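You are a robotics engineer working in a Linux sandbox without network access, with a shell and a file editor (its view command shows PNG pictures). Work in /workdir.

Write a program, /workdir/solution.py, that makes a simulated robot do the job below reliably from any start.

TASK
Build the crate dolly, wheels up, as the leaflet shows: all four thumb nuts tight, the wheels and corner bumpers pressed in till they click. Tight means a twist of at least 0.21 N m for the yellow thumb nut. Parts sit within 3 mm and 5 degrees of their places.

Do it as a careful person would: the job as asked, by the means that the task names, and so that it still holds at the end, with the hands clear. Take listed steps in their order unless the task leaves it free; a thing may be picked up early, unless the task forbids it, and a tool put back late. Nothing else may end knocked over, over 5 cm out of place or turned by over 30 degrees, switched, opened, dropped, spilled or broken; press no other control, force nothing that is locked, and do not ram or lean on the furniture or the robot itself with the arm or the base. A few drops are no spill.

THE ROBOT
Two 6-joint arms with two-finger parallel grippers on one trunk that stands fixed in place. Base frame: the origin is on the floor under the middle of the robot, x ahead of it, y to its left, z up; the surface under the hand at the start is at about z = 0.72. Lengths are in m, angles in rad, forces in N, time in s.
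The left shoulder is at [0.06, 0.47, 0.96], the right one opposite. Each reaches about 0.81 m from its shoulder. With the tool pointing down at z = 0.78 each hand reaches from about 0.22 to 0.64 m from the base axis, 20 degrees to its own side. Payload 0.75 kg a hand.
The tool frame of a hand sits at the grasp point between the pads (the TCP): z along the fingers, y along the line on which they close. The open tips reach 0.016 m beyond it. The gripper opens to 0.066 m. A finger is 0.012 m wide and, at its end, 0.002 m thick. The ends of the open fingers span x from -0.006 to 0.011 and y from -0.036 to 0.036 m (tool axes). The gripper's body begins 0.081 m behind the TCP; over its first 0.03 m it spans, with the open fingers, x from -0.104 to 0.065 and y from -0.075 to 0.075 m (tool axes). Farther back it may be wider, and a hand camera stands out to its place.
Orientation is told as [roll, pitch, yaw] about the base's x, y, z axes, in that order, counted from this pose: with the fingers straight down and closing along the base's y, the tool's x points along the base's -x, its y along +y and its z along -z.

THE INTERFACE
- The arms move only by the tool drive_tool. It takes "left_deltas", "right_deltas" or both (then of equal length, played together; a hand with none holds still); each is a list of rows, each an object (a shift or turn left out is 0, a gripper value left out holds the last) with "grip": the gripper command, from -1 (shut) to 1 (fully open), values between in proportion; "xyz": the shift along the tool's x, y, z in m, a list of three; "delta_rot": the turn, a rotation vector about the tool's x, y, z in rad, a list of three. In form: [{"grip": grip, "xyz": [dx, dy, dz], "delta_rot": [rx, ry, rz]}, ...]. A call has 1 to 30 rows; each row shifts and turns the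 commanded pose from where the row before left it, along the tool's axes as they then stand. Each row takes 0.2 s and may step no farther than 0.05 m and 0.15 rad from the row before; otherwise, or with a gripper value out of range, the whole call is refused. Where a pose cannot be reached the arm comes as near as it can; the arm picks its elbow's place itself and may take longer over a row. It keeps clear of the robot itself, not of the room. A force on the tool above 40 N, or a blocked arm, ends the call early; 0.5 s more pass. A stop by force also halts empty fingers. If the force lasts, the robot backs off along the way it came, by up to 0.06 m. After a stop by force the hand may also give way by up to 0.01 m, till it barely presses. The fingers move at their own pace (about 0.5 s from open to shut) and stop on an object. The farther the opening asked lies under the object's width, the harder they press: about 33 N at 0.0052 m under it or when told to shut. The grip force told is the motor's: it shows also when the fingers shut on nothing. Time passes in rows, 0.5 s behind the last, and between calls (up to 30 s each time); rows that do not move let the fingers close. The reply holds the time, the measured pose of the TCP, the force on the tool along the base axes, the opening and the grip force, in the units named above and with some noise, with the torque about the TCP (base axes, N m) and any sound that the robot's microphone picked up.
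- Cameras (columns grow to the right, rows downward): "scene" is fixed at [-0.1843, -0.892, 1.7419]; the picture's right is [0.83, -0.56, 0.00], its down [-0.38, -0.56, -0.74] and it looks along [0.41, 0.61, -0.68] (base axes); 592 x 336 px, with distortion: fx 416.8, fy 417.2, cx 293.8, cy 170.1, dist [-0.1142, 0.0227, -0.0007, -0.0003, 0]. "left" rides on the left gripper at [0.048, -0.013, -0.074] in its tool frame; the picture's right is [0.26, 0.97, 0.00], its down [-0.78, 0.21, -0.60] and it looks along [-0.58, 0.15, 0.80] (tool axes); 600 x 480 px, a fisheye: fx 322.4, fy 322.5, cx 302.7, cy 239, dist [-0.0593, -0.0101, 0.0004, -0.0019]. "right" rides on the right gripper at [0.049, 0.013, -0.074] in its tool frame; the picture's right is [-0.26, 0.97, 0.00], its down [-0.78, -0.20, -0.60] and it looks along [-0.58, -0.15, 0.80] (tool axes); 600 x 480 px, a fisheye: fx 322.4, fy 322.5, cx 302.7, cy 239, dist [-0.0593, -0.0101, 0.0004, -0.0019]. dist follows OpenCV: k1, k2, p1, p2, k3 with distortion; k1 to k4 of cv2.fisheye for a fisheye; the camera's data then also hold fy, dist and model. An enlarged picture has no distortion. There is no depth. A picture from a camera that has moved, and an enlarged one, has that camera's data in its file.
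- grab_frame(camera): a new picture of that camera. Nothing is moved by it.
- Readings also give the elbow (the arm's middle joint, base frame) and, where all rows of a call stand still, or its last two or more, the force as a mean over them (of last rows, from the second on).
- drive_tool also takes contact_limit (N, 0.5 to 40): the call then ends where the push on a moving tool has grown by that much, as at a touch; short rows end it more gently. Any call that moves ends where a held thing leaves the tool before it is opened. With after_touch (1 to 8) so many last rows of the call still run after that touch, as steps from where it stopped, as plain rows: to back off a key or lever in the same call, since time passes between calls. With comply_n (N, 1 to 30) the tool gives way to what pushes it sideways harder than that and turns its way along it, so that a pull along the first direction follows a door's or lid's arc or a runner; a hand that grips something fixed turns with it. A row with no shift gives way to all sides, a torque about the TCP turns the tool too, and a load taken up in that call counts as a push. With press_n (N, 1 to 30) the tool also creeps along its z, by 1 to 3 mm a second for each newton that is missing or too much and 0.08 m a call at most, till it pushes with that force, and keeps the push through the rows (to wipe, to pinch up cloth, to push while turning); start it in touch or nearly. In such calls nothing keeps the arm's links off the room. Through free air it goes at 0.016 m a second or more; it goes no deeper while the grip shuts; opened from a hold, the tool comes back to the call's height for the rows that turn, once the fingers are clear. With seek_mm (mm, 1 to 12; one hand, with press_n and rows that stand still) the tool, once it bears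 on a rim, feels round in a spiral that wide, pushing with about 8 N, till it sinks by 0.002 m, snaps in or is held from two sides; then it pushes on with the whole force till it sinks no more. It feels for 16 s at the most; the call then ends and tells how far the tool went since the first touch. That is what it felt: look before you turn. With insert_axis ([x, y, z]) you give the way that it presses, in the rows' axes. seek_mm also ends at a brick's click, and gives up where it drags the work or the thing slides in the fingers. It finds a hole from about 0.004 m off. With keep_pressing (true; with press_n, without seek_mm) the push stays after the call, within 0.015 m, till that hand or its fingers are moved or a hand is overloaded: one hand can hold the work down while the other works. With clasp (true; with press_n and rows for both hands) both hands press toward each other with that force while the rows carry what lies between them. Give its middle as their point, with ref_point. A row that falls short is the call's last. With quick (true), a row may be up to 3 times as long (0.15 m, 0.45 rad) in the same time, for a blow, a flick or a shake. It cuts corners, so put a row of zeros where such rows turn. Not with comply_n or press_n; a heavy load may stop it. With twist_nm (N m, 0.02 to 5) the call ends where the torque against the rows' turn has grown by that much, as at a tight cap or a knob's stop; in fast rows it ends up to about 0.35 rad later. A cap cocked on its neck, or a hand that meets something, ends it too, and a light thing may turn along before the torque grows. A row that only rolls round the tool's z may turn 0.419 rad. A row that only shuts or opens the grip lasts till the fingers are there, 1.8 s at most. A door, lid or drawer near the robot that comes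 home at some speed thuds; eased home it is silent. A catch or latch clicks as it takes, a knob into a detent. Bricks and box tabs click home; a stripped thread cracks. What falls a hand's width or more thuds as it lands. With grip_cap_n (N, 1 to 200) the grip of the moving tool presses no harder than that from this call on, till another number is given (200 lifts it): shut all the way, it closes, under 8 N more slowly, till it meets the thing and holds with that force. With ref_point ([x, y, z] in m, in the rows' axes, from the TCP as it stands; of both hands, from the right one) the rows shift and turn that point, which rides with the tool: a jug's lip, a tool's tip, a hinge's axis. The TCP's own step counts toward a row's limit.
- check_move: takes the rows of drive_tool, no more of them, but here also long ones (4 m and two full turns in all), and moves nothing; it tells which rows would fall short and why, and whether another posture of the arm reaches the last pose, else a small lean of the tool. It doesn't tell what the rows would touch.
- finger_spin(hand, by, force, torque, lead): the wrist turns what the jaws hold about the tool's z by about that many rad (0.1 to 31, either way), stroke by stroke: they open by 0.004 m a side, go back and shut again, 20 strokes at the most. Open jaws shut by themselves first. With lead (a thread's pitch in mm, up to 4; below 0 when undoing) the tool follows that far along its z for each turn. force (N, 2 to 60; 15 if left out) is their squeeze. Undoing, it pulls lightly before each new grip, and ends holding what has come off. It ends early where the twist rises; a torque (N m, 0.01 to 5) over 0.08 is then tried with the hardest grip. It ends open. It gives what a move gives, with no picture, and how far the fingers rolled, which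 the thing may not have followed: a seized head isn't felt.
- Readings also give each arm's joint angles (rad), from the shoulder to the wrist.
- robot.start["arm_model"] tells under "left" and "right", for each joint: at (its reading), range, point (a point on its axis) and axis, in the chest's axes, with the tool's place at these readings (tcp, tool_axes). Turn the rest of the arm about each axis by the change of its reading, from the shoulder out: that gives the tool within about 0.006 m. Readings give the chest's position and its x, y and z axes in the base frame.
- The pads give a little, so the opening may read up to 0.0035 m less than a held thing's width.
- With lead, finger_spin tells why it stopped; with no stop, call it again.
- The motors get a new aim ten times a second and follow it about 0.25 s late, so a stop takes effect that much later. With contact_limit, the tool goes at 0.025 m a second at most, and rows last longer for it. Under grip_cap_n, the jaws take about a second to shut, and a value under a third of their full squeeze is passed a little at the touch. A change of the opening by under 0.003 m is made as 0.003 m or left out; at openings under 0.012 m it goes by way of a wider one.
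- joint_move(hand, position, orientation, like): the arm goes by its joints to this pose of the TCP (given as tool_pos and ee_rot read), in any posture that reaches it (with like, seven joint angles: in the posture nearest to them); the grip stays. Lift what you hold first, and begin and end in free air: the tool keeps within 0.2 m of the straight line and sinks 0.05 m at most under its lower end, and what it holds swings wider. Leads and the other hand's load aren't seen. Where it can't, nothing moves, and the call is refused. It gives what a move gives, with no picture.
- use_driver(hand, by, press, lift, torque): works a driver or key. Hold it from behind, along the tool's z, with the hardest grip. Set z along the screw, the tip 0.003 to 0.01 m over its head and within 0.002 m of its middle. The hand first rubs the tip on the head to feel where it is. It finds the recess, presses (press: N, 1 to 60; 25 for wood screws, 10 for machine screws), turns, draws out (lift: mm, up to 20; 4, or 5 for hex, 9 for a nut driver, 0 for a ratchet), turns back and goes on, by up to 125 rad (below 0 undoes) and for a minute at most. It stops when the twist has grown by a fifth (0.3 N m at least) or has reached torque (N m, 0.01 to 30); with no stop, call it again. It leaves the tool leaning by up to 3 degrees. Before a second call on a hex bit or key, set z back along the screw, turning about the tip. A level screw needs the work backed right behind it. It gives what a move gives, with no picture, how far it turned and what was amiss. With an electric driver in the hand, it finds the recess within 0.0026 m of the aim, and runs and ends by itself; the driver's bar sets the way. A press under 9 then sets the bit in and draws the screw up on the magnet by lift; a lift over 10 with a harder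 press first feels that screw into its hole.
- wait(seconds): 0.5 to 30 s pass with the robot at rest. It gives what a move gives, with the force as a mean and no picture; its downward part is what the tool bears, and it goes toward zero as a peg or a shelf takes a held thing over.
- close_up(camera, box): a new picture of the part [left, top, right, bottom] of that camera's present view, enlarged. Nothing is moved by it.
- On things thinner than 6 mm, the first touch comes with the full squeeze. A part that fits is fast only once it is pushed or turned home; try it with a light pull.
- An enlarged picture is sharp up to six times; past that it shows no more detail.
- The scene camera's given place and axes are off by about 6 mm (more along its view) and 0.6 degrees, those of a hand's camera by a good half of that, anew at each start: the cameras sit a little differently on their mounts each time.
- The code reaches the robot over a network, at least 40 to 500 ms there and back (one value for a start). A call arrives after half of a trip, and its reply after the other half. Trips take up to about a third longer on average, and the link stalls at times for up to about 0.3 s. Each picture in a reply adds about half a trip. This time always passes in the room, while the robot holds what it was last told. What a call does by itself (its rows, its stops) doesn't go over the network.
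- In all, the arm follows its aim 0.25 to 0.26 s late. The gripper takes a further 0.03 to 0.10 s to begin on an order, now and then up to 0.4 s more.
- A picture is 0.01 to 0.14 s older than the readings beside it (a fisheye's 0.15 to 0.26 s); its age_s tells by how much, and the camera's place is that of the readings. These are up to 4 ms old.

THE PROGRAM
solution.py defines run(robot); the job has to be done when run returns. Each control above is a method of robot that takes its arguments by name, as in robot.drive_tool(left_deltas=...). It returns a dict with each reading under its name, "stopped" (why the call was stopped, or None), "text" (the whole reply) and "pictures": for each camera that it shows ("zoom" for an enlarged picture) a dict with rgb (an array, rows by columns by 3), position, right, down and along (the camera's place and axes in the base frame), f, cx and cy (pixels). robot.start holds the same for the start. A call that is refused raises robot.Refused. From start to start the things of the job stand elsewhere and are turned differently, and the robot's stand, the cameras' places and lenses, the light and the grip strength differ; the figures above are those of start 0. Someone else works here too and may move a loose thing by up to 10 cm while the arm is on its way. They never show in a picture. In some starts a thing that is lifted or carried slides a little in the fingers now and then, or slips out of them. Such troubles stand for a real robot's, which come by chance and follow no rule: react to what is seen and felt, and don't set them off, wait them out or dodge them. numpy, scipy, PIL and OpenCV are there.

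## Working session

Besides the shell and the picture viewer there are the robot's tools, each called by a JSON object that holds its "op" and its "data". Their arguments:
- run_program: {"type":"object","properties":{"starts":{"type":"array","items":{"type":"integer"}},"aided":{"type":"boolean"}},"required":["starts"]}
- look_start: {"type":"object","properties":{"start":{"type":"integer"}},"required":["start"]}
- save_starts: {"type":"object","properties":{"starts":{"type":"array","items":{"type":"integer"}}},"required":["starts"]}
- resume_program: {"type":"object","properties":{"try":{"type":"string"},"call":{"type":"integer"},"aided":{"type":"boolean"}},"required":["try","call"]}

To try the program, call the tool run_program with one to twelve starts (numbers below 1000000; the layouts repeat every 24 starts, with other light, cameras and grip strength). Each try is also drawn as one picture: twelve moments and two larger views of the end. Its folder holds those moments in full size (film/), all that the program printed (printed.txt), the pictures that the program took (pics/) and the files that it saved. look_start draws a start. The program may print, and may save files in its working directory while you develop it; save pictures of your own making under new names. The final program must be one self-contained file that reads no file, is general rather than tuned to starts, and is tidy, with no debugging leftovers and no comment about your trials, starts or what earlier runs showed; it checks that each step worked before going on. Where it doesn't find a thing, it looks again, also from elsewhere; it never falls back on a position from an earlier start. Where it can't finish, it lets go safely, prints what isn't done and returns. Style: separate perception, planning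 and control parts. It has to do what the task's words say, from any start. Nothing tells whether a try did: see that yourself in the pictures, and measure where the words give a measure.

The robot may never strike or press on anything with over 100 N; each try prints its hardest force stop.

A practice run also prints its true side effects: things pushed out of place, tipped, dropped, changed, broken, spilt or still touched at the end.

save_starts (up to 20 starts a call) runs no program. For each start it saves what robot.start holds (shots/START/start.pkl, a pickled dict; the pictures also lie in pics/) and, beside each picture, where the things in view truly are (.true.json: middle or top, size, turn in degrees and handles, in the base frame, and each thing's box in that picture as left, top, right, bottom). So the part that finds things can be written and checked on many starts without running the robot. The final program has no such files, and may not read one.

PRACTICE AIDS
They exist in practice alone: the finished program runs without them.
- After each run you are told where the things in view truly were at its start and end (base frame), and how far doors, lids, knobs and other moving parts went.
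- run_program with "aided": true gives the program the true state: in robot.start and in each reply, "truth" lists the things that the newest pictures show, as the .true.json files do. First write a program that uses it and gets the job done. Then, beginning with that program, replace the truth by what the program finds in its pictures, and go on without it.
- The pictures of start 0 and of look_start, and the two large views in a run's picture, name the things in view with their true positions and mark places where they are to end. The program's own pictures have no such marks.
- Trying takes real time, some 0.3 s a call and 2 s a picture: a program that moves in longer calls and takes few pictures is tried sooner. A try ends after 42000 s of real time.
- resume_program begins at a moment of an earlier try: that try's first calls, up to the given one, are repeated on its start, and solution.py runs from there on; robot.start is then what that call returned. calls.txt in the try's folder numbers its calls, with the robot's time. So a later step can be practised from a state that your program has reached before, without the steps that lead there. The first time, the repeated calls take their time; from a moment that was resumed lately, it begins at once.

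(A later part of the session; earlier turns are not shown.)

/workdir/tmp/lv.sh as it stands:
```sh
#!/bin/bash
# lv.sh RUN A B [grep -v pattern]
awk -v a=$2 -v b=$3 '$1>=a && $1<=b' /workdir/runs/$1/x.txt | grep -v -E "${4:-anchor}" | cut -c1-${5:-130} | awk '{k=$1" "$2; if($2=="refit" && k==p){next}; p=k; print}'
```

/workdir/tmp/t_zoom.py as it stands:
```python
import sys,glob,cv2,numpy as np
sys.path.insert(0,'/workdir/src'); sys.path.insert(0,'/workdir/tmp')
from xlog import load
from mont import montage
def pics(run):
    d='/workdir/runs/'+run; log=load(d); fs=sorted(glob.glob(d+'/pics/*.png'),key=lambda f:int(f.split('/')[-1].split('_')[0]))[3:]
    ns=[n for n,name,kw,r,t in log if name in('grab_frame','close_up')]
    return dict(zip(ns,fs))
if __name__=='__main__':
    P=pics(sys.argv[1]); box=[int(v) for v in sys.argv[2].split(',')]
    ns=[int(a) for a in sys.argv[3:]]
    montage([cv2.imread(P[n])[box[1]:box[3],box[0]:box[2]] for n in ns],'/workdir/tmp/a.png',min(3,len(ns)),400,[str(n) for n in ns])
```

```bash
cd /workdir; cat src/p9_work.py | head -330
```

```text
from p6_sight import *
from p8_plan import *
from contextlib import contextmanager, suppress
# ======================================================================
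# Control: the skills
# ======================================================================

class Mover:
    """Takes the hands through free air, one at a time while the other waits at its side."""

    def __init__(self, rig, world):
        self.rig, self.world = rig, world

    def parking(self, hand):
        return tool_pose(0, 0, (0.3, math.copysign(0.5, hand.chain.shoulder[1]), 0.94))

    def park(self, hand):
        if not hand.parked:
            self.go(hand, self.parking(hand))
            hand.parked = True

    def go(self, hand, goal):
        relief, hand.parked = Relief(self.world), False
        tools = route(hand, hand.tool, goal, relief)
        if not tools:
            legs = route(hand, hand.tool, self.parking(hand), relief), route(hand, self.parking(hand), goal, relief)
            if not all(legs):
                raise Trouble("there is no free way for the hand")
            tools = legs[0] + legs[1]
        hand.trim *= 0.5
        hand.follow(tools, still=2)
        if np.linalg.norm(hand.miss(goal)[:3]) > 14 * MM:
            note("LARGE MISS", hand.miss(goal) * 1000)  #D
            hand.restart()
        note("go", hand.side, len(tools), goal[:3, 3] * 1000, "lean %.0f" % (angle_between(goal[:3, 2], -EZ) / DEG), "q", hand.q * 10, "miss", hand.miss(goal) * 1000)  #D

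    def travel(self, hand, goal):
        self.park(hand.other)
        self.go(hand, goal)

    def hover(self, hand, goal):
        """Travel to a pose from which the hand is to go down."""
        goal = within_reach(hand.chain, goal)
        self.travel(hand, goal)
        hand.settle(goal, within=3.5 * MM, turn_within=0.04, tries=3)

    def rise(self, hand, height):
        hand.move(within_reach(hand.chain, shifted(hand.tool, height * EZ)), step=0.008, free=False)


class Skill:
    PEG_WIDTH, PEG_OPENING = 11.4 * MM, 30 * MM

    def __init__(self, rig, world, sight, mover):
        self.rig, self.world, self.sight, self.mover = rig, world, sight, mover

    def touched_deck(self, hard=False):
        """The deck lies loose: it may have slid a little, or rocked on the blocks."""
        self.rig.belief.loosen("deck", spreads(2, 0.4, 0.008, 0.012) if hard else spreads(0.7, 0.1, 0.002, 0.004))

    def verify(self, view, seat, rise):
        """The pose on the deck of the seat's part, which must show there at about this height."""
        frame, support = self.sight.refit(view, seat.part, spreads(1, 2, 0.015, 0.015),
                                          self.world.deck @ shifted(seat.local, rise * EZ))
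        local = inverse(self.world.deck) @ frame
        note("  verify", seat.kind, seat.name, np.array(seat.misfit(local)) * 1000)  #D
        if support < Sight.GONE or not seat.holds(local):
            self.world.lose(seat.part)
            raise Trouble(f"the {seat} is not on its seat")
        return local

    def reach_peg(self, hand, pitch):
        """Bring the open jaws round the near peg on the hand's side."""
        def goal(rise):
            return self.world.deck @ shifted(peg_hold(hand, pitch), rise * EZ)

        hand.grip(self.PEG_OPENING)
        self.mover.go(hand, within_reach(hand.chain, goal(HOVER)))
        self.sight.look_at_deck(hand)
        hand.move(goal(16 * MM), step=0.008)
        self.sight.look_at_deck(hand)
        hand.settle(goal(14 * MM), within=1.2 * MM, tries=3)
        hand.move(goal(0), step=0.004)
        hand.settle(goal(0), within=1 * MM, tries=2)

    def holds_peg(self, hand):
        return abs(hand.width - self.PEG_WIDTH) < 3 * MM


class Carrying(Skill):
    """Picks a part up and puts it on a seat or down at a spot."""

    ENTRIES = {"brace": STUD_HEIGHT, "fork": STUD_HEIGHT - BRACE_THICKNESS, "wheel": 34 * MM, "bumper": PEG_HEIGHT,
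               "nut": STUD_HEIGHT - BRACE_THICKNESS - PLATE_THICKNESS}
    TRIES = {"brace": (8, 0.7), "fork": (8, 0.6), "nut": (12, 0.4), "wheel": (4, 0.7), "bumper": (4, 0.7)}
    TAIL_HOLE = np.array([0, STUD - PIN, 0])
    LAG = 3.5 * MM

    def run(self, step):
        self.pick(step.hand, step.part, step.grip, step.turn)
        if step.seat:
            self.insert(step.hand, step.seat)
        else:
            self.put_down(step.hand, step.spot)

    def pick(self, hand, part, grip, turn):
        def goal(rise=0.0):
            return shifted(self.world.frame(part) @ PICK_TURNS[part.kind][turn] @ grip.tool, rise * EZ)

        def find(within):
            if not self.sight.locate(self.sight.look(hand), part, within):
                self.world.forget(part)
                raise Trouble(f"the {part.kind} is no longer there")
            if pose_costs(hand, part.kind, goal()[None], grip.fingers, relief, slack=4 * MM)[0] == np.inf:
                raise Trouble(f"the {part.kind} lies otherwise than it seemed")

        relief, skewed = Relief(self.world, [part]), turn >= len(SYMMETRIES[part.kind])
        hand.grip(grip.opening + 8 * MM * skewed)
        self.mover.hover(hand, goal(HOVER))
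        find(4)
        hand.move(goal(16 * MM), step=0.01)
        find(1.5)
        hand.settle(goal(12 * MM), within=1.2 * MM, weights=(1, 1, 0.4), tries=3)
        hand.move(goal(), step=0.004)
        hand.settle(goal(), within=1 * MM, tries=2)
        note("  at grip", hand.miss(goal()) * 1000)  #D
        hand.grip(0)
        note("  gripped", hand.width * 1000, hand.squeeze)  #D
        if not -(7.5 if part.kind == "bumper" else 4) * MM < hand.width - grip.width < (6 if skewed else 1.5) * MM:
            self.let_go(hand, grip.opening)
            part.score, part.tumbled = 0.8 * part.score, True
            raise Trouble(f"the fingers did not close on the {part.kind}")
        self.world.put(part, (hand.tool if skewed else goal()) @ inverse(grip.tool), hand.side)
        part.local[:3, 3] -= EY * carry(part.local, MIDDLES[part.kind] * (0, 0, 1))[1]
        hand.load, hand.held_width, part.width = part, min(hand.width, grip.width), grip.width
        self.mover.rise(hand, 30 * MM)

    def let_go(self, hand, opening):
        """Open the jaws, no further than there is room for them, and rise."""
        height = 52 * MM if hand.load and hand.load.kind == "wheel" else 35 * MM
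        hand.release(opening)
        hand.load = None
        if hand.width < opening - 4 * MM:
            note("  WEDGED", hand.width * 1000)  #D
            hand.release(hand.width + 0.3 * MM)
        self.mover.rise(hand, height)

    def turned_for(self, hand, carrier, local):
        """Of the poses of the load that look the same as this one, that which suits the hand best."""
        part = hand.load
        costs = grip_costs(hand, part.kind, self.world.carrier_frame(carrier) @ local, Relief(self.world),
                           [Grip(inverse(part.local), part.width)], slack=4 * MM)[0]
        if costs.min() == np.inf:
            raise Trouble(f"the {part.kind} cannot be put there as it is held")
        return local @ SYMMETRIES[part.kind][costs.argmin()]

    def check_hold(self, hand, goal, within):
        """Look at the load and the deck, and make sure that the load can go on as it is now held."""
        part, held = hand.load, hand.load.local
        view = self.sight.look_at_deck(hand)
        hand.check_load()
        if not self.sight.locate_load(view, within):
            raise Trouble(f"the {part.kind} does not show in the hand")
        if np.linalg.norm(twist_between(held, part.local)[3:]) > 0.15:
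            note("  SWUNG", twist_between(held, part.local) * 1000)  #D
            self.mover.rise(hand, 18 * MM)
        fingers = finger_points(hand.width)
        if pose_costs(hand, part.kind, goal(0)[None], fingers, Relief(self.world), slack=5 * MM)[0] == np.inf:
            raise Trouble(f"the {part.kind} has slid too far in the hand")

    def approach(self, hand, carrier, local):
        """Bring the load over its place; gives the tool's pose for any height over that."""
        local = self.turned_for(hand, carrier, local)

        def goal(rise):
            return self.world.carrier_frame(carrier) @ shifted(local, rise * EZ) @ inverse(hand.load.local)

        self.mover.hover(hand, goal(HOVER))
        return goal

    def insert(self, hand, seat):
        """Try round the seat in a growing spiral, and against the drift that the misses show.

        A fork is aimed a little short, as a tail that catches swings up between the pads and slides outwards.
        """
        def aimed(rise):
            return shifted(goal(rise), self.world.deck[:3, :3] @ (offset - drift))

        part, self.rig.clicked = hand.load, False
        entry, rest = self.ENTRIES[seat.kind], UNFASTENED[seat.kind] * (seat.kind == "nut")
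        tries, spacing = self.TRIES[seat.kind]
        drift = -0.4 * MM * seat.local[:3, 1] * (seat.kind == "fork")
        goal = self.approach(hand, "deck", seat.local)
        self.check_hold(hand, goal, 3)
        for attempt in range(tries):
            offset = spacing * MM * math.sqrt(attempt) * about_z(2.4 * attempt)[:, 0]
            hand.move(aimed(entry + 5 * MM), step=0.006, free=not attempt)
            self.check_hold(hand, goal, 1.5 if attempt else 0.8)
            if not self.line_up(hand, aimed, seat):
                continue
            if self.enter(hand, aimed, seat, rest):
                break
            note("  MISS", attempt, "offset", offset * 1000, "drift", drift * 1000, "landing", self.landing(part, seat) * 1000)  #D
            drift = np.clip(drift + 0.4 * (self.landing(part, seat) - offset) * (1, 1, 0), -1.5 * MM, 1.5 * MM)
        else:
            raise Trouble(f"the {seat} does not go on")
        self.world.seat(part, seat, rest)
        seat.done |= seat.kind in PRESS_OPENINGS and self.rig.heard_click()
        self.let_go(hand, part.width + 13 * MM)
        self.touched_deck(hard=seat.kind in PRESS_OPENINGS)
        self.verify(self.sight.look_at_deck(hand), seat, rest)

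    def on_deck(self, part):
        return inverse(self.world.deck) @ self.world.frame(part)

    def landing(self, part, seat):
        """On the deck: how far the hole that goes on first is from its place."""
        hole = self.TAIL_HOLE * (seat.kind == "fork")
        return carry(self.on_deck(part), hole) - carry(seat.local, hole)

    def line_up(self, hand, goal, seat):
        """Settle just over the seat; tells whether the load is near enough to go down."""
        tool = goal(self.ENTRIES[seat.kind] + 2.3 * MM)
        point = carry(hand.load.local, self.TAIL_HOLE * (seat.kind == "fork"))
        hand.settle(tool, within=0.6 * MM, turn_within=0.01, weights=(1, 1, 0.3), tries=6, point=point)
        note("  lined up", hand.miss(tool, point) * 1000)  #D
        return np.linalg.norm(hand.miss(tool, point)[:2]) < 2 * MM

    def enter(self, hand, goal, seat, rest):
        """Go down from just over the seat; tells whether the load is at its rest, or will sink to it when let go."""
        height = self.ENTRIES[seat.kind]
        if seat.kind == "fork":
            if not self.hook_tail(hand, goal, seat):
                return False
            height -= 5 * MM
        self.lower(hand, goal, seat, height - 5.5 * MM, rest)
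        self.check_hold(hand, goal, 1.5)
        note("  down", np.array(seat.misfit(self.on_deck(hand.load))) * 1000, hand.force)  #D
        falls = (0, 4.5 * MM) if seat.kind == "brace" else (0,)
        return any(seat.holds(shifted(self.on_deck(hand.load), -fall * EZ), slack=1.8) for fall in falls)

    def hook_tail(self, hand, goal, seat):
        """Sway the hole in a fork's tail down over its stud; tells whether it went on."""
        frame, entry = self.world.deck @ seat.local, self.ENTRIES["fork"]
        depths = np.arange(-1, 7.1, 0.5)
        sways = np.interp(depths, (2, 3, 4.5, 6, 7), (0, 1.3, -1.3, 1.3, 0)) * MM / (PIN - STUD)
        hand.follow([twisted(goal(entry - depth * MM), np.r_[0, 0, 0, sway * frame[:3, 2]], frame[:3, 3])
                     for depth, sway in zip(depths, sways)], free=False)
        self.touched_deck()
        self.check_hold(hand, goal, 1.6)
        landing = self.landing(hand.load, seat)
        note("  hooked", landing * 1000, np.array(seat.misfit(self.on_deck(hand.load))) * 1000, hand.force)  #D
        return landing[2] < entry - 2.2 * MM and math.hypot(*landing[:2]) < 3 * MM

    def lower(self, hand, goal, seat, first, rest):
        """Go down in stages as far as the load follows; for a wheel or a bumper that does not, feel for the way in."""
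        def lag(rise):
            return self.on_deck(hand.load)[2, 3] - seat.local[2, 3] - rise

        last = rest - 3 * MM
        for rise in np.linspace(first, last, math.ceil((first - last) / (8 * MM)) + 1):
            if lag(rise) > 0:
                hand.move(goal(rise), step=0.002, free=False)
            note("  lower", rise * 1000, "lag", lag(rise) * 1000, hand.force)  #D
            if lag(max(rise, rest)) > self.LAG and seat.kind in PRESS_OPENINGS:
                hand.seek(-self.world.deck[:3, 2])
                note("  SEEK", lag(rise) * 1000, (self.on_deck(hand.load) - seat.local)[:2, 3] * 1000, hand.force)  #D
                self.touched_deck(hard=True)
                if lag(max(rise, rest)) < self.LAG:
                    dragged = self.landing(hand.load, seat) * (1, 1, 0)
                    self.rig.belief.frames["deck"] = self.world.deck @ pose(0.7 * dragged)
            if lag(max(rise, rest)) > self.LAG:
                break
        self.touched_deck()

    def put_down(self, hand, spot):
        part = hand.load
        goal = self.approach(hand, spot.carrier, spot.local)
        view = self.sight.look_at_deck(hand) if spot.carrier == "deck" else self.sight.look(hand)
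        hand.check_load()
        self.sight.locate_load(view, 3)
        if strain(hand.chain, goal(0), 5 * MM) == np.inf:
            raise Trouble(f"the {part.kind} has slid too far in the hand")
        hand.move(goal(10 * MM), step=0.008)
        hand.settle(goal(8 * MM), within=1.2 * MM, weights=(1, 1, 0.4), tries=3)
        hand.move(goal(-2 * MM), step=0.003, free=False)
        self.world.put(part, self.world.frame(part), spot.carrier)
        part.regrips += 1
        self.let_go(hand, part.width + 13 * MM)
        if not self.sight.locate(self.sight.look(hand), part, 3):
            self.world.lose(part)

    def abandon(self, hand):
        """Lower the load, turned as it is, at the lowest place nearby, and let go."""
        part, relief = hand.load, Relief(self.world)
        points = hand_points(hand)
        shifts = table_grid(0.02, (-0.1, -0.1), (0.11, 0.11)).reshape(-1, 3) * (1, 1, 0)
        tools = np.array([shifted(hand.tool, shift) for shift in shifts])
        tools[:, 2, 3] -= relief.gaps(tools, points, Relief.ROOMY)
        fitting = np.isfinite(strain(hand.chain, tools, 6 * MM)) & self.world.over_mat(tools[:, :3, 3], -0.03)
        tool = tools[np.argmin(tools[:, 2, 3] + 0.1 * np.linalg.norm(shifts, axis=1) + ~fitting)]
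        with suppress(Trouble):
            self.mover.travel(hand, within_reach(hand.chain, shifted(tool, 25 * MM * EZ)))
        with suppress(Trouble):
            hand.move(shifted(hand.tool, -relief.gaps(hand.tool, points, Relief.TIGHT) * EZ), step=0.005, free=False)
        self.world.lose(part)
        self.let_go(hand, part.width + 13 * MM)


class Nudging(Skill):
    """Tips a fallen fork over with the shut fingers."""

    def run(self, step):
        hand, part = step.hand, step.part
        hand.grip(FULL_WIDTH)
        self.mover.hover(hand, shifted(self.world.frame(part) @ step.start, HOVER * EZ))
        found = self.sight.locate(self.sight.look(hand), part, 4)
        start, end = self.world.frame(part) @ step.start, self.world.frame(part) @ step.end
        self.world.forget(part)
        if found:
            hand.grip(0)
            hand.move(shifted(start, 15 * MM * EZ), step=0.008)
            hand.settle(shifted(start, 12 * MM * EZ), within=1.5 * MM, tries=3)
            hand.move(start, step=0.004)
            hand.move(end, step=0.003, free=False)
            self.mover.rise(hand, 50 * MM)


class Screwing(Skill):
    """Runs a nut down with the wrist, stroke by stroke, till the wrist feels it grow tight."""
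```

```bash
cd /workdir/tmp; bash lv.sh 024_start88 68 196 | cut -c1-220
```

```text
68   refit brace 0.82 217 [ 0.   0.2  0.1  1.6  5.2 -0.4]
68   down [0.9 1.  8. ] [-4.3  3.5  3.7]
71   refit brace 0.89 221 [ 0.1 -1.8 -0.5 -0.3 -2.5  0.1]
71   verify brace near [ 1.8 -0.5  2.5]
71 CHECKPOINT t=117 cpu=24
71 STEP carry right brace [-135.  -172.5    9.9] grip 7 cost 3.4 to ('deck', array([-12., -65.,   4.]))
73 go left 20 [305.  500.  955.7] lean 0 q [ 1.2 -2.9 22.3 -0.3 12.   0.7] miss [-2.4  1.3 -1.9 -1.2 -1.1 -0.9]
74 go right 15 [ 357.  -172.6  800.2] lean 16 q [  6.8   4.1  19.9   3.8   5.8 -11.1] miss [-0.2  0.9  1.6 -1.1  3.1  0.2]
75   refit brace 0.80 229 [ 0.4  0.2  0.5 -1.1 -2.  -1.6]
77   refit brace 0.78 243 [ 0.1  0.   0.  -0.9 -1.4  0.1]
79   at grip [-0.7 -0.4 -0.4 -3.9  3.9  2.2]
80   gripped 39.60 29.90
81 STOP ['stopped in row 5 (right hand): the held thing left the tool; the commanded pose is now the measured one']
82 TROUBLE stopped in row 5 (right hand): the held thing left the tool; the commanded pose is now the measured one 
82 CHECKPOINT t=137 cpu=26
82 CHECKPOINT t=137 cpu=26
82 SEARCH brace 0
84 go right 17 [ 346.  -170.7  852.6] lean 0 q [ 8.1  3.7 18.  -0.1  9.7  4.8] miss [-0.4 -0.5  0.6  6.2  0.  -2. ]
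85   refit nut 0.80 39 [ 1.5 -0.7 -0.2  2.5  3.7 -0.1]
86 go right 5 [313.3 -99.2 852.6] lean 0 q [ 9.7  4.6 16.4 -0.  10.4  5.6] miss [-0.1 -0.7  0.3  0.6  0.8 -2.1]
87 ADMIT brace 0.55 [ 300.7 -147.3  718. ] tilt 5 []
87 CHECKPOINT t=146 cpu=29
87 STEP carry left fork [-55.2 258.1   0.4] grip 0 cost 0.9 to ('mat', array([-100.,  330.,    0.]))
89 go right 16 [ 305.  -500.   955.7] lean 0 q [-1.2 -3.1 22.7  0.  11.8 -0.3] miss [ 0.8 -1.4  1.5 -1.   1.2  3. ]
90 go left 12 [443.3 280.5 806.9] lean 0 q [-4.6  5.1 17.5 -0.4  8.9 -5.1] miss [ 1.2  1.6  2.2  0.8 -6.6  7. ]
91   refit fork 0.54 265 [ 0.3  0.1 -0.2 -1.9 -0.5 -4. ]
93   refit fork 0.48 338 [ 0.  -0.1  0.2 -2.   1.6  2. ]
96   at grip [ 0.3  0.2  0.8 -0.2 -1.5  0.8]
97   gripped 32.20 30.10
99 go left 5 [396.1 352.  805.9] lean 0 q [-3.4  3.4 20.6 -0.4  7.6 -3.9] miss [  2.    2.1   2.5  -2.2 -10.6  -2.5]
101   refit fork 0.47 363 [-1.  -0.   0.8 -1.1  5.3 -4.6]
106   refit fork 0.53 285 [ 0.4  0.6 -0.  -3.7  1.2  1.4]
106 CHECKPOINT t=176 cpu=32
106 STEP carry left wheel [ 83.9 284.4  20.4] grip 19 cost 2.3 to ('mat', array([ 60., 330.,  19.]))
108 go left 11 [578.9 305.7 801.1] lean 1 q [-3.   8.6 11.  -0.3 11.7 -0.8] miss [ 0.9  2.3  2.5 -3.9 -8.  -3.1]
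110   refit wheel 0.73 235 [ 0.4  0.1  0.4 -0.8 -2.2  0.8]
112   refit wheel 0.69 275 [-0.1 -0.2  0.2  0.9 -0.8 -0.4]
117   at grip [ 0.7  1.2  0.6  1.4 -2.4  1.3]
118   gripped 48.80 30.20
120 go left 15 [550.1 347.4 799.4] lean 0 q [-2.4  7.3 13.5 -0.4 10.6 12.9] miss [-0.   1.   1.6  2.9 -6.2  0.5]
121   refit wheel 0.65 270 [ 0.1 -0.   0.2 -1.6 -3.6 -0.4]
127   refit wheel 0.59 218 [ 0.7 -0.7  1.  -3.4 -0.2 -2.6]
127 CHECKPOINT t=205 cpu=34
127 STEP Shift(station=(0.018000000000000002, 0.055), pitch=8)
128 go left 13 [305.  500.  955.7] lean 0 q [ 1.1 -2.9 22.4 -0.3 12.   0.6] miss [-2.   2.7  0.5 -7.8 -8.5  0.9]
130 go left 14 [422.6 207.4 805. ] lean 8 q [-6.6  5.1 17.5  0.8  7.8 -7.8] miss [ 0.2  4.7 -0.4  1.3 -7.2  5. ]
140 go right 15 [ 421.9 -165.6  805.4] lean 8 q [ 7.4  5.5 16.6 -1.3  8.2  9.1] miss [ 1.2  0.3 -0.2  4.5  0.2 -1. ]
149   pegs [11.2, 11.2]
150   lead [39.5 -0.7] [(array([  4. ,   0.1,   3.5,   0.6, -11.5,  -2.9]), array([-1.6,  0.4, -7.9])), (array([ 2.6,  0.2,  3.3, 
151   lead [17.5 53.7] [(array([ 1.1,  1.5,  3.7,  2.6, -4.4,  1.1]), array([ 9.5, -8. , -7.5])), (array([ 3.5,  1.2,  3.5,  3.5, 
152   lead [17.1 55.5] [(array([ 1.8,  0.9,  3.6,  2.6, -4.5,  3.1]), array([ 9.5, -8.2, -9.6])), (array([ 3.7,  0.8,  3.5,  3.4, 
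153   lead [16.6 55.3] [(array([ 1.3,  0.3, -0.2, -1.4, -4.6, -0.3]), array([ 0.7, -1.3, 12.1])), (array([ 0.2, -0.1, -0.5, -3.1, 
158   deck at [-0.7  0.2 -0.2 -0.  -0.9 -1.4] from [17.1 55.5]
158 CHECKPOINT t=252 cpu=36
158 STEP None
160 go left 12 [305.  500.  955.7] lean 0 q [ 1.1 -2.9 22.5 -0.3 11.9  0.6] miss [-0.3  4.3  3.7 -0.3 -9.2 -3.6]
161 go right 7 [ 294.9 -166.   833.8] lean 0 q [ 9.   3.1 19.6 -0.   8.6  5.2] miss [-1.   1.8 -1.8 -3.5  5.   0. ]
162   refit brace 0.59 266 [  0.3  -0.6  -1.4   3.  -40.6  -0.7]
162 ADMIT brace 0.70 [ 295.8 -222.5  732.5] tilt 18 []
162 CHECKPOINT t=261 cpu=38
162 STEP carry right brace [-196.6 -244.1    6.4] grip 8 cost 15.5 to ('deck', array([-12., -65.,   4.]))
164 go right 22 [ 298.3 -198.   796.3] lean 24 q [ 9.5  5.6 17.6 -2.  12.  26.9] miss [-0.6 -1.3 -0.9 -3.  -0.4 -3.3]
165   refit brace 0.36 215 [14.9 -0.3  6.8 -2.9 -9.2 -3.5]
167   refit brace 0.41 239 [ 5.6 -0.4  2.3  2.6 -3.9 -0. ]
171   at grip [-0.2 -1.3  0.2 -3.9  3.2  2.1]
172   gripped 0.00 23.80
174 TROUBLE the fingers did not close on the brace 
174 CHECKPOINT t=280 cpu=39
174 STEP carry right brace [-175.  -244.9   17.5] grip 7 cost 11.4 to ('deck', array([-12., -90.,   4.]))
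176 go right 40 [ 321.  -245.4  807.5] lean 19 q [  5.1   3.1  21.5   4.9   7.6 -13.2] miss [-0.1  0.   0.3 -0.9 -1.4 -3.6]
177   refit brace 0.37 238 [-6.7 -0.1 -0.1 -2.9 -0.   2.6]
179   refit brace 0.29 254 [ -0.3  -0.4  -1.2 -25.6   1.4   4.1]
183 TROUBLE something is in the way of the hand 
183 CHECKPOINT t=298 cpu=41
183 STEP carry right brace [-182.1 -247.    15.6] grip 9 cost 11.6 to ('deck', array([-12., -40.,   4.]))
185 go right 6 [ 314.6 -251.3  807.4] lean 31 q [  4.    2.9  22.6   8.3   7.3 -17.1] miss [ 0.3 -0.7 -0.9  1.6  2.3 -3.6]
186   refit brace 0.34 221 [-2.   0.1  2.9 21.6 -1.9 -3.9]
188   refit brace 0.27 231 [ 1.2  0.6 -0.9 -1.7  2.7 -3.7]
191   at grip [-0.3  0.2  0.5  4.   1.9  1.2]
192   gripped 0.00 22.20
194 TROUBLE the fingers did not close on the brace 
194 CHECKPOINT t=312 cpu=43
194 STEP carry right brace [-181.3 -247.4   21.8] grip 8 cost 13.2 to ('deck', array([-12., -65.,   4.]))
196 go right 44 [ 312.5 -201.   812.6] lean 25 q [ 9.2  5.4 17.3 -2.  12.5 26.6] miss [ 0.4 -0.5 -0.8 -5.7 -4.1  0.7]
```

```bash
cd /workdir; cat src/p6_sight.py
```

```text
from p0_base import *
from p1b_kit import *
from p3_view import *
from p4b_world import *
from p5_hand import *
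# ======================================================================
# Perception: finding the deck and the parts
# ======================================================================

TABLE_LOW, TABLE_HIGH = np.array([0.225, -0.70]), np.array([0.80, 0.64])


def table_grid(cell, low=TABLE_LOW, high=TABLE_HIGH):
    xs, ys = np.meshgrid(np.arange(low[0], high[0], cell), np.arange(low[1], high[1], cell), indexing="ij")
    return np.stack([xs, ys, np.full_like(xs, MAT_TOP)], -1)


def rectangles(votes, grid, half, rim, yaws):
    """For each yaw: the best match and its pose, for a rectangle with votes for it inside and against it on its rim."""
    cell, reach = grid[1, 0, 0] - grid[0, 0, 0], math.hypot(*half) + 2 * rim
    around = table_grid(cell, (-reach, -reach), (reach + cell / 2,) * 2)
    for yaw in yaws:
        beyond = (np.abs(around @ about_z(yaw * DEG))[..., :2] - half).max(-1)
        pattern = np.where(beyond < 0, 1, np.where(beyond < rim, -1, 0)).astype(np.float32)
        match = cv2.filter2D(np.float32(votes), -1, pattern / np.abs(pattern).sum(), borderType=cv2.BORDER_CONSTANT)
        yield match.max(), pose(grid.reshape(-1, 3)[match.argmax()], about_z(yaw * DEG))


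def best_of(scored):
    return max(scored, key=lambda item: item[0], default=(0.0, None))


def find_deck(views):
    """The pose of the blue rectangle of the deck's size."""
    grid = table_grid(5 * MM, TABLE_LOW - 0.08) + DECK_THICKNESS * EZ
    votes, voters = np.zeros(grid.shape[:2]), np.zeros(grid.shape[:2])
    for view in views:
        pixels = view.project(grid)
        blue = view.sample(view.colour("blue"), pixels)
        seen = view.sees(grid.reshape(-1, 3)).reshape(blue.shape)
        seen &= (blue > 0.5) | (view.sample(view.tone, pixels).mean(2) > 4.2)
        votes += seen * (2 * blue - 1)
        voters += seen
    return best_of(rectangles(votes / np.maximum(voters, 1), grid, DECK_HALF, 0.035, range(-45, 46, 3)))[1]


def resting(kind, tilts, turns, period=2 * math.pi, axis=EY):
    """Poses of a part that lies on the plane z = 0 with its middle over the origin."""
    points = SHAPES[kind].edges[:, :3]
    middle = (points.min(0) + points.max(0)) / 2
    poses = []
    for tilt in tilts:
        for yaw in np.arange(turns) * period / turns:
            axes = about_z(yaw) @ turn(axis * tilt * DEG)
            poses.append(pose(np.r_[-(axes @ middle)[:2], -(points @ axes[2]).min()], axes))
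    return poses


class Looks:
    """How to find one kind of part: its colour, the size and height of that patch, and the ways it may lie."""

    def __init__(self, colour, size, height, least, shown, reach=0.0, level=(), leaning=(), fallen=()):
        self.colour, self.size, self.height, self.least, self.shown = colour, size, height, least, shown
        self.level, self.leaning, self.fallen = level, leaning, fallen
        self.shifts = table_grid(3.6 * MM, (-reach, -reach), (reach + MM,) * 2).reshape(-1, 3) * (1, 1, 0)


LOOKS = {
    "brace": Looks("light", 0.02, 0.010, 0.9, 0.45),
    "fork": Looks("brass", 0.018, 0.012, 0.25, 0.38, 0.036, resting("fork", [0], 36),
                  fallen=resting("fork", [90, -90], 24) + resting("fork", [147], 24, axis=EX)),
    "nut": Looks("yellow", 0.013, 0.014, 0.3, 0.45, 0.011, resting("nut", [0], 1), resting("nut", [36], 12),
                 resting("nut", [90], 10)),
    "wheel": Looks("red", 0.015, 0.027, 0.1, 0.45, 0.018,
                   resting("wheel", [0], 1) + resting("wheel", [90], 12, math.pi), resting("wheel", [30], 10)),
    "bumper": Looks("dark", 0.016, 0.013, 0.7, 0.6, 0.011, resting("bumper", [0], 1), resting("bumper", [15], 8),
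                    resting("bumper", [90], 10)),
}
FACES = {"nut": ((NUT_HEIGHT, 6 * MM), np.arange(6.2, 11.5, 0.4) * MM),
         "bumper": ((BUMPER_HEIGHT, 0.0), np.arange(4, 10, 0.4) * MM)}
SWINGS = {"brace": 0.08 * np.arange(1, 5), "fork": 0.2 * np.arange(1, 5)}


def is_overturned(view, kind, frame):
    """Whether a level nut or bumper shows its other face than this pose has it; only the underside bears a ring."""
    if kind not in FACES or abs(frame[2, 2]) < 0.9 or distance(frame[:3, 3], view.eye) > 0.24:
        return False
    (top, underside), radii = FACES[kind]
    upright = frame[2, 2] > 0
    points = carry(frame, [circle(radius, top if upright else underside, 32) for radius in radii])
    tone = view.sample(view.tone, view.project(points)).mean(2)
    tone = (tone + np.roll(tone, 1, axis=1) + np.roll(tone, -1, axis=1)) / 3
    steps = np.abs(tone[4:] - tone[:-4]).max(0)[view.sees(points[-1])]
    return len(steps) > 12 and (np.median(steps) > 0.08) == upright


def slide_to_holes(view, frame):
    """How far along its length a brace at this pose has to slide for its holes to lie on dark spots."""
    slides = np.arange(-70, 71) * MM
    middles = (slides[:, None] + (-PIN, -STUD, STUD, PIN)).reshape(-1, 1, 1) * EY + BRACE_THICKNESS * EZ
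    inner, outer = (view.sample(view.tone, view.project(carry(frame, middles + circle(radius, 0, 8)))).mean(2)
                    for radius in (2 * MM, 7.5 * MM))
    darkness = np.clip(outer.min(1) - inner.mean(1), 0, 0.6) * view.sees(carry(frame, middles[:, 0]))
    return slides[np.argmax(darkness.reshape(len(slides), -1).sum(1) - 0.25 * ramp(np.abs(slides), 0, 10 * MM))]


def spreads(along, up, lean, yaw):
    return np.array([along * MM, along * MM, up * MM, lean, lean, yaw])


class Sight:
    """Takes pictures with the hands and keeps the belief and the world up to date with them."""

    PLAIN, SHOWN, FAINT, GONE = 0.43, 0.36, 0.29, 0.2
    RANGE = 0.36

    def __init__(self, rig, world):
        self.rig, self.belief, self.world = rig, rig.belief, world
        self.calibrated = set()
        for side, hand in rig.hands.items():
            view = View(rig.robot.start["pictures"][side])
            hand.given_mount = hand.mount = inverse(read_pose(rig.robot.start, side)) @ view.frame

    def take(self, hand, picture=None):
        view = View(picture or self.rig.robot.grab_frame(camera=hand.side)["pictures"][hand.side])
        hand.note(view.frame @ inverse(hand.given_mount))
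        self.place(hand, view)
        return view

    def place(self, hand, view):
        tool = hand.tool
        view.frame, view.hand = tool @ hand.mount, hand
        view.blockers = [*finger_bodies(tool, hand.width + 0.5 * MM, 2.5 * MM), TRUNK]

    def calibrate(self, view):
        """Find how the camera sits on its mount from where it shows the fingers."""
        hand = view.hand
        view.frame, view.blockers = hand.mount, []
        fit = fit_bodies(view, finger_bodies(np.eye(4), hand.width, -0.3 * MM), hand.mount[:3, 3],
                         spreads(3, 3, 0.004, 0.004))
        note("calibrate", hand.side, fit.support, fit.twist * 1000)  #D
        if fit.support > self.SHOWN:
            hand.mount = inverse(fit.motion) @ hand.mount
            self.calibrated.add(hand.side)
        self.place(hand, view)

    def fit_carrier(self, view, name, doubt):
        seated = [part for part in self.world.parts if part.seat] if name == "deck" else []
        bodies = [self.world.body(name), *(self.world.body(part, weight=0.4) for part in seated)]
        pivot = view.hand.tool[:3, 3]
        spread = np.linalg.cholesky(self.belief.spread(view.hand.side, name, pivot, doubt))
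        return fit_bodies(view, bodies, pivot, spread, self.world.bodies(2.5 * MM, without=(name, *seated)))

    def anchor(self, view, name, doubt=3):
        """Fit the mat or the deck, and learn from it where it and the hand are."""
        hand, fit = view.hand, self.fit_carrier(view, name, doubt)
        if fit.count < 40 or fit.support < self.SHOWN:
            note("  anchor", name, "FAILED", fit.support, fit.count) if fit.count >= 40 else None  #D
            return False
        used = self.belief.learn(hand.side, name, fit)  #D
        #R self.belief.learn(hand.side, name, fit)
        note("  anchor", name, fit.support, fit.count, fit.twist * 1000, "doubt %d" % used if used else "")  #D
        self.place(hand, view)
        return True

    def look(self, hand):
        view = self.take(hand)
        if hand.side not in self.calibrated and not hand.load:
            self.calibrate(view)
        view.shows_deck, view.shows_mat = self.anchor(view, "deck"), self.anchor(view, "mat")
        return view

    def look_at_deck(self, hand):
        """A look that must find the deck, even if it has been pushed a little."""
        view = self.look(hand)
        if not view.shows_deck:
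            self.belief.loosen("deck", spreads(4, 1, 0.01, 0.03))
            if not self.anchor(view, "deck", doubt=8):
                self.world.deck_found = False
                raise Trouble("the deck is not where it was")
        return view

    def regain_deck(self, view, guess):
        """Fit the deck from a rough guess; if it does not show plainly there, the belief stays as it was."""
        frame, covariance = self.world.deck, self.belief.covariance.copy()
        self.belief.place("deck", guess, spreads(14, 2.5, 0.02, 0.1))
        for _ in range(2):
            fit = self.fit_carrier(view, "deck", 0)
            self.belief.place("deck", fit.motion @ self.world.deck, spreads(5, 2, 0.015, 0.03))
        note("  regain", fit.support, fit.count, twist_between(frame, self.world.deck) * 1000)  #D
        if fit.support > self.PLAIN and fit.count > 300:
            return self.anchor(view, "deck")
        self.belief.frames["deck"], self.belief.covariance = frame, covariance
        return False

    def refit(self, view, part, spread, frame=None):
        """The part's pose near the given or the known one, and the share of its outline that bears it out."""
        frame = self.world.frame(part) if frame is None else frame
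        fit = fit_bodies(view, [Body(part.shape, frame)], carry(frame, MIDDLES[part.kind]), spread,
                         self.world.bodies(without=(part,)))
        note("  refit", part.kind, fit.support, fit.count, fit.twist * 1000)  #D
        show(view, part.kind, [Body(part.shape, fit.motion @ frame)], self.world.bodies(without=(part,)))  #D
        return fit.motion @ frame, fit.support * (fit.count > 15)

    def on_level_ground(self, kind, frame):
        points = carry(frame, PART_POINTS[kind])
        return np.ptp(self.world.ground(points)) < 1 * MM and not self.world.over_deck(points).any()

    def levelled(self, kind, frame):
        """The pose, put right if the part lies almost level on level ground."""
        for way in (EZ, -EZ, unit(frame[:3, 2] * (1, 1, 0)))[:3 if kind == "wheel" else 2]:
            if angle_between(frame[:3, 2], way) < 0.1:
                lean = turn_vector(turn_onto(frame[:3, 2], way))
                frame = twisted(frame, np.r_[0, 0, 0, lean], carry(frame, MIDDLES[kind]))
                gap = carry(frame, SHAPES[kind].edges[:, :3])[:, 2].min() - self.world.ground(frame[:3, 3])
                return shifted(frame, -gap * EZ) if abs(gap) < 5 * MM else frame
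        return frame

    def right_way_up(self, view, kind, frame, support, others):
        """The pose that was fitted, or that of the part turned over if the view shows it so."""
        if support < self.PLAIN or not is_overturned(view, kind, frame):
            return frame
        note("  OVERTURNED", kind, frame[:3, 3] * 1000, frame[2, 2])  #D
        frame = self.levelled(kind, frame @ pose((0, 0, FACES[kind][0][0]), DOWN))
        return self.rated(view, kind, frame, others, spreads(4, 2, 0.03, 0.03))[1]

    def refit_level(self, view, part, within):
        frame = self.world.frame(part)
        frame = self.levelled(part.kind, frame) if part.carrier == "mat" else frame
        return self.refit(view, part, spreads(within, 0.4 * within + 0.5, 0.01, 0.015 * within), frame)

    def refit_brace(self, view, part, within):
        """Its long edges fit even if it has slid along them or leans a little, so its holes are looked for too."""
        frame, support = self.refit_level(view, part, within)
        slide = slide_to_holes(view, frame)
        if abs(slide) < 5 * MM and not part.tumbled:
            return frame, support
        spread = np.kron(np.eye(2), frame[:3, :3]) * (2 * MM, 4 * MM, 2 * MM, 0.02, 0.08, 0.02)
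        return self.refit(view, part, spread, frame @ pose(slide * EY))

    def locate(self, view, part, within):
        """Refit a loose part that the hand is to take; False if it is not there."""
        frame = self.world.frame(part)
        if part.kind == "brace":
            frame, support = self.refit_brace(view, part, within)
        elif self.on_level_ground(part.kind, frame):
            frame, support = self.refit_level(view, part, within)
        else:
            frame, support = self.refit(view, part, spreads(within, 0.5 * within + 0.5, 0.03 * within, 0.015 * within))
        if part.tumbled:
            frame = self.right_way_up(view, part.kind, frame, support, self.world.bodies(without=(part,)))
        if support > self.FAINT:
            self.world.put(part, frame)
        return support > self.FAINT

    def locate_load(self, view, within):
        """Refit the part in the hand, which can only have slid or swung between the pads; False if it does not show.

        A nut's size tells its distance too poorly to correct that by a little.
        """
        part, tool = view.hand.load, view.hand.tool
        part.jaws = view.hand.width

        def fitted(within, swing=0.0, fixed_depth=False):
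            frame = twisted(self.world.frame(part), np.r_[0, 0, 0, swing * tool[:3, 1]], carry(tool, PADS))
            middle, spread = carry(frame, MIDDLES[part.kind]), np.zeros((6, 6))
            ray = unit(middle - view.eye)
            spread[:3, :3] = tool[:3, :3] * np.array([within, 0.6, within]) * MM
            spread[3:, 3:] = tool[:3, :3] * np.array([0.015, 0.025 * within, 0.012])
            spread[:3, 3:] = np.cross(spread[3:, 3:].T, middle - tool[:3, 3]).T
            spread[:3] -= 0.87 * fixed_depth * np.outer(ray, ray @ spread[:3])
            frame, support = self.refit(view, part, spread, frame)
            return support - 0.08 * (swing != 0), frame

        support, frame = fitted(within, fixed_depth=part.kind == "nut" and within < 3)
        if support < self.PLAIN:
            swings = SWINGS.get(part.kind, 0.25 * np.arange(1, 6))
            support, frame = best_of([(support + 0.02, frame), fitted(3 * within),
                                      *(fitted(3, swing) for swing in (*swings, *-swings))])
        if support > self.FAINT:
            self.world.put(part, frame, view.hand.side)
        return support > self.FAINT

    def share_seen(self, view, kind, frame, others):
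        """How much of a part at this pose nothing hides."""
        return view.sees(carry(frame, SHAPES[kind].outline(carry(inverse(frame), view.eye))[0][::5]), others).mean()

    def from_above(self, view, kind, others=()):
        """A grid over the table, the cells that are seen, and how far each stands out in this kind's colour."""
        looks, cell = LOOKS[kind], 4 * MM
        middle = np.clip(view.eye[:2], TABLE_LOW, TABLE_HIGH)
        grid = table_grid(cell, np.maximum(TABLE_LOW - 0.04, middle - 0.36), np.minimum(TABLE_HIGH, middle + 0.36))
        grid[..., 2] = self.world.ground(grid) + looks.height
        seen = view.sees(grid.reshape(-1, 3), others).reshape(grid.shape[:2]).astype(np.float32)
        colour = view.sample(view.colour(looks.colour), view.project(grid))
        inner, outer = (cv2.GaussianBlur(colour * seen, (0, 0), size) / (cv2.GaussianBlur(seen, (0, 0), size) + 1e-3)
                        for size in (0.5 * looks.size / cell, 1.8 * looks.size / cell))
        return grid, seen, (inner - outer) * seen

    def patches(self, view, kind):
        """Places on the table that stand out in the colour of this kind of part."""
        grid, _, contrast = self.from_above(view, kind)
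        peaks = (contrast > LOOKS[kind].least) & (contrast >= cv2.dilate(contrast, np.ones((9, 9), np.uint8)))
        peaks &= (carry(inverse(self.world.mat), grid)[..., 0] < MAT_HALF[0] + 0.075) & (grid[..., 0] > TABLE_LOW[0])
        return grid[peaks][np.argsort(-contrast[peaks])]

    def find_brace(self, view):
        """The score and the pose of a bar of a brace's size that is light, or that hides the blue of the deck."""
        grid, seen, contrast = self.from_above(view, "brace", self.world.bodies(5 * MM, without=("deck",)))
        hides_deck = (0.6 - view.sample(view.colour("blue"), view.project(grid))) * seen * self.world.over_deck(grid)
        bars = [frame for votes in (np.clip(contrast, -0.5, 0.5), hides_deck) for _, frame in
                sorted(rectangles(votes, grid, BRACE_HALF, 0.012, range(0, 180, 3)), key=lambda bar: -bar[0])[:2]]
        spread = np.array([6 * MM, 20 * MM, 6 * MM, 0.05, 0.2, 0.03])
        return best_of(self.rated(view, "brace", shifted(frame, -4 * MM * EZ), self.world.bodies(),
                                  np.kron(np.eye(2), frame[:3, :3]) * spread) for frame in bars)

    def rated(self, view, kind, frame, others, spread, search=True):
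        """The score and the pose of the best fit near this pose."""
        fit = fit_bodies(view, [Body(SHAPES[kind], frame)], carry(frame, MIDDLES[kind]), spread, others, search)
        return fit.support * min(1, 1.3 * self.share_seen(view, kind, fit.motion @ frame, others)), fit.motion @ frame

    def best_pose(self, view, kind, ground, rests, others):
        """The best fit of a part that lies near this point in one of these ways."""
        shifts, trials = LOOKS[kind].shifts, []
        for rest in rests:
            frame = shifted(rest, ground)
            outline = Outline(view, [Body(SHAPES[kind], frame)], spacing=5.0)
            if len(outline) > 10:
                outline.thin_out(70, np.random.default_rng(0))
                moves = view.project(outline.points[:, None] + shifts) - outline.pixels[:, None]
                scores = outline.scores(moves.astype(np.float32), 4)
                trials.append((scores.max(), shifted(frame, shifts[scores.argmax()])))
        frames = [frame for _, frame in sorted(trials, key=lambda trial: -trial[0])[:3]]
        tight, wide = spreads(3.2, 1.5, 0.03, 0.1), spreads(3.2, 4, 0.12, 0.1)
        return best_of(self.rated(view, kind, frame, others, tight if self.on_level_ground(kind, frame) else wide,
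                                  search=False) for frame in frames)

    def identify(self, view, kind, point, without, thorough):
        """The score and the pose of a part of this kind near the point: on the ground, or on top of something."""
        looks, world = LOOKS[kind], self.world
        others = [body for body in world.bodies(without=without) if distance(body.frame[:2, 3], point[:2]) < 0.3]
        at_edge = world.over_mat(point, 0.03) and not world.over_mat(point, -0.03)
        ways = [(looks.level, 0.0), (looks.leaning, 0.03), (looks.fallen, 0.07)][:3 if thorough else 1 + at_edge]
        best = (0.0, None)
        for lift in (0, 10, 26)[:3 if thorough and world.over_deck(point) else 1]:
            ground = point + (view.eye - point) * lift * MM / (view.eye - point)[2] - looks.height * EZ
            for rests, handicap in ways:
                if best[0] < looks.shown + 0.25 and (handicap == 0 or best[0] > 0.1):
                    score, frame = self.best_pose(view, kind, ground, rests, others)
                    best = best_of([best, (score - handicap - 0.002 * lift, frame)])
        score, frame = best
        return score, self.right_way_up(view, kind, frame, score, others) if kind in world.dropped else frame

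    def recheck(self, view, part):
        """Refit a loose part that should be in plain view, and forget it if it is not there."""
        frame = self.world.frame(part)
        if distance(frame[:3, 3], view.eye) > 0.8 * self.RANGE or not (view.shows_deck or view.shows_mat):
            return
        share = self.share_seen(view, part.kind, frame, self.world.bodies(without=(part,)))
        if share > 0.75:
            frame, support = self.refit(view, part, spreads(4, 1.5, 0.02, 0.04))
            if support < self.GONE:
                note("FORGET", part.kind, frame[:3, 3] * 1000)  #D
                self.world.forget(part)
            elif support * share > 0.85 * part.score:
                self.world.put(part, frame)
                part.score = max(part.score, support * share)

    def admit(self, kind, score, frame):
        """Add a part that was found, unless a surer one is in that place."""
        def clashes(other):
            there = world.frame(other)
            same = other.kind == kind and distance(*(carry(f, MIDDLES[kind]) for f in (frame, there))) < 15 * MM
            return (same or Body(part.shape, frame).distance(carry(there, CORES[other.kind])).min() < 0
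                    or world.body(other).distance(carry(frame, CORES[kind])).min() < 0)

        world, part = self.world, Part(kind, "mat", frame, score)
        world.put(part, frame)
        part.tumbled = kind in world.dropped
        seats = [seat for seat in world.seats
                 if part.carrier == "deck" and seat.kind == kind and not seat.part and seat.holds(part.local)]
        rivals = [other for other in (world.loose() if seats else world.parts) if not other.held and clashes(other)]
        if any(other.seat or other.score - LOOKS[other.kind].shown > score - LOOKS[kind].shown for other in rivals):
            return
        world.parts = [other for other in world.parts if other not in rivals] + [part]
        note("ADMIT", kind, score, frame[:3, 3] * 1000, "tilt %.0f" % (angle_between(frame[:3, 2], EZ) / DEG), [seat.name for seat in seats])  #D
        for seat in seats:
            world.seat(part, seat, max(0, seat.misfit(part.local)[1]) * (kind == "nut"))

    def on_seats(self, view, kind):
        """The fits of parts that may sit unknown on their seats."""
        for seat in self.world.seats:
            frame = self.world.deck @ seat.local
            if seat.kind == kind and not seat.part and distance(frame[:3, 3], view.eye) < 0.8 * self.RANGE:
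                yield best_of(self.rated(view, kind, shifted(frame, rise * EZ), self.world.bodies(),
                                         spreads(1, 2, 0.015, 0.015)) for rise in {0.0, UNFASTENED[kind]})

    def sightings(self, view, kind, thorough):
        """The scores and the poses of what may be parts of this kind that are not surely known yet."""
        world = self.world
        if thorough:
            yield from self.on_seats(view, kind)
        if kind == "brace":
            yield self.find_brace(view)
            return
        for point in self.patches(view, kind):
            unsure = [part for part in world.loose() if part.score < LOOKS[part.kind].shown + 0.12]
            known = [world.body(part, -1 * MM if thorough and part.kind != kind else 5 * MM)
                     for part in world.parts if part not in unsure]
            if kind == "bumper":
                known.append(Body(SHAPES["fixtures"], world.mat, 8 * MM))
            if distance(point, view.eye) < self.RANGE and view.sees(point[None], known)[0]:
                yield self.identify(view, kind, point, unsure, thorough)

    def is_on_table(self, kind, frame):
        lowest = carry(inverse(self.world.mat) @ frame, PART_POINTS[kind])[:, 2].min()
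        return frame[0, 3] > TABLE_LOW[0] + 0.01 and lowest > -MAT_THICKNESS - 7 * MM

    def scan(self, view, kinds=KINDS[1:], thorough=False):
        """Bring the list of parts up to date with a view."""
        for part in self.world.loose():
            self.recheck(view, part)
        for kind in filter(self.world.wants, kinds):
            for score, frame in self.sightings(view, kind, thorough):
                if score > LOOKS[kind].shown and self.world.wants(kind) and self.is_on_table(kind, frame):
                    self.admit(kind, score, frame)

    def place_deck_and_mat(self, pictures):
        """A first guess from the start's pictures; the braces are first looked for on the mat's blocks."""
        views = [self.take(hand, pictures[side]) for side, hand in self.rig.hands.items()]
        deck = find_deck([*views, View(pictures["scene"])])
        self.belief.place("deck", deck, spreads(15, 0.3, 0.001, 0.04))
        self.belief.place("mat", deck @ inverse(DECK_HOME), spreads(3, 0.3, 0.0005, 0.005))
        self.belief.tie("mat", "deck", (1, 1, 0, 0, 0, 1))
        for side in (1, -1):
            self.world.parts.append(Part("brace", "mat", pose((BLOCK_X, side * BRACE_HOME, BLOCK_HEIGHT)), 0.6))
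```

```bash
cd /workdir/tmp; cat off.py; ls ../runs/024_start88/pics | sed -n 60,100p | tr '\n' ' '
```

```text
import sys,glob,pickle,json,time
sys.path.insert(0,'/workdir/src'); sys.path.insert(0,'/workdir/tmp')
from p10_job import *
import devlog
from xlog import load
from dev import overlay
from mont import montage
from t_zoom import pics
from t_h23 import clean
cv2.setNumThreads(1)
class Fake:
    def grab_frame(s,camera): return {'pictures':{camera:s.pic}}
def pic(f):
    p=json.load(open(f[:-4]+'.json')); p['rgb']=cv2.imread(f)[:,:,::-1].copy(); return p
def talk(on=True): devlog.S.f=sys.stdout if on else None
def upgrade(job):
    for p in job.world.parts: p.__dict__.setdefault('tumbled',False); p.__dict__.setdefault('jaws',.066)
    job.world.__dict__.setdefault('dropped',set()); job.rig.__dict__.setdefault('clicked',False)
    job.planner.__dict__.setdefault('impasses',round(job.planner.__dict__.pop('slack',0)*1000)); job.planner.__dict__.setdefault('may_improvise',False)
    return job
def views(run,first,last,look=True):
    d='/workdir/runs/'+run; P=pics(run) if glob.glob(d+'/pics/*') else {}
    cks=[int(f[-8:-4]) for f in glob.glob(d+'/s[0-9]*.pkl')]
    k=max(c for c in cks if c<first); job=upgrade(pickle.load(open(d+'/s%04d.pkl'%k,'rb'))); job.rig.robot=r=Fake()
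    for n,name,kw,rep,t in load(d):
        if k<n<=last:
            if name=='grab_frame':
                if kw['camera']=='scene': continue
                r.pic=pic(P[n]) if P else dict(rep['pictures'][kw['camera']],rgb=clean(d,n))
                if r.pic['rgb'] is None: continue
                v=job.sight.look(job.rig.hands[kw['camera']])
                if n>=first: yield n,job,v
            elif 'left_width' in rep: job.rig.read(rep)
def at(run,call):
    return list(views(run,call,call))[-1][1:]
def over(view,kind,frame): return overlay(view,[Body(SHAPES[kind],frame)],())
def tilt(f): return angle_between(f[:3,2],EZ)/DEG
105_right.png 107_right.json 107_right.png 112_left.json 112_left.png 114_left.json 114_left.png 123_left.json 123_left.png 129_left.json 129_left.png 134_left.json 134_left.png 136_left.json 136_left.png 146_left.json 146_left.png 153_left.json 153_left.png 158_left.json 158_left.png 160_left.json 160_left.png 169_right.json 169_right.png 171_right.json 171_right.png 187_left.json 187_left.png 188_right.json 188_right.png 192_right.json 192_right.png 196_right.json 196_right.png 198_right.json 198_right.png 209_right.json 209_right.png 211_right.json 211_right.png 
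```

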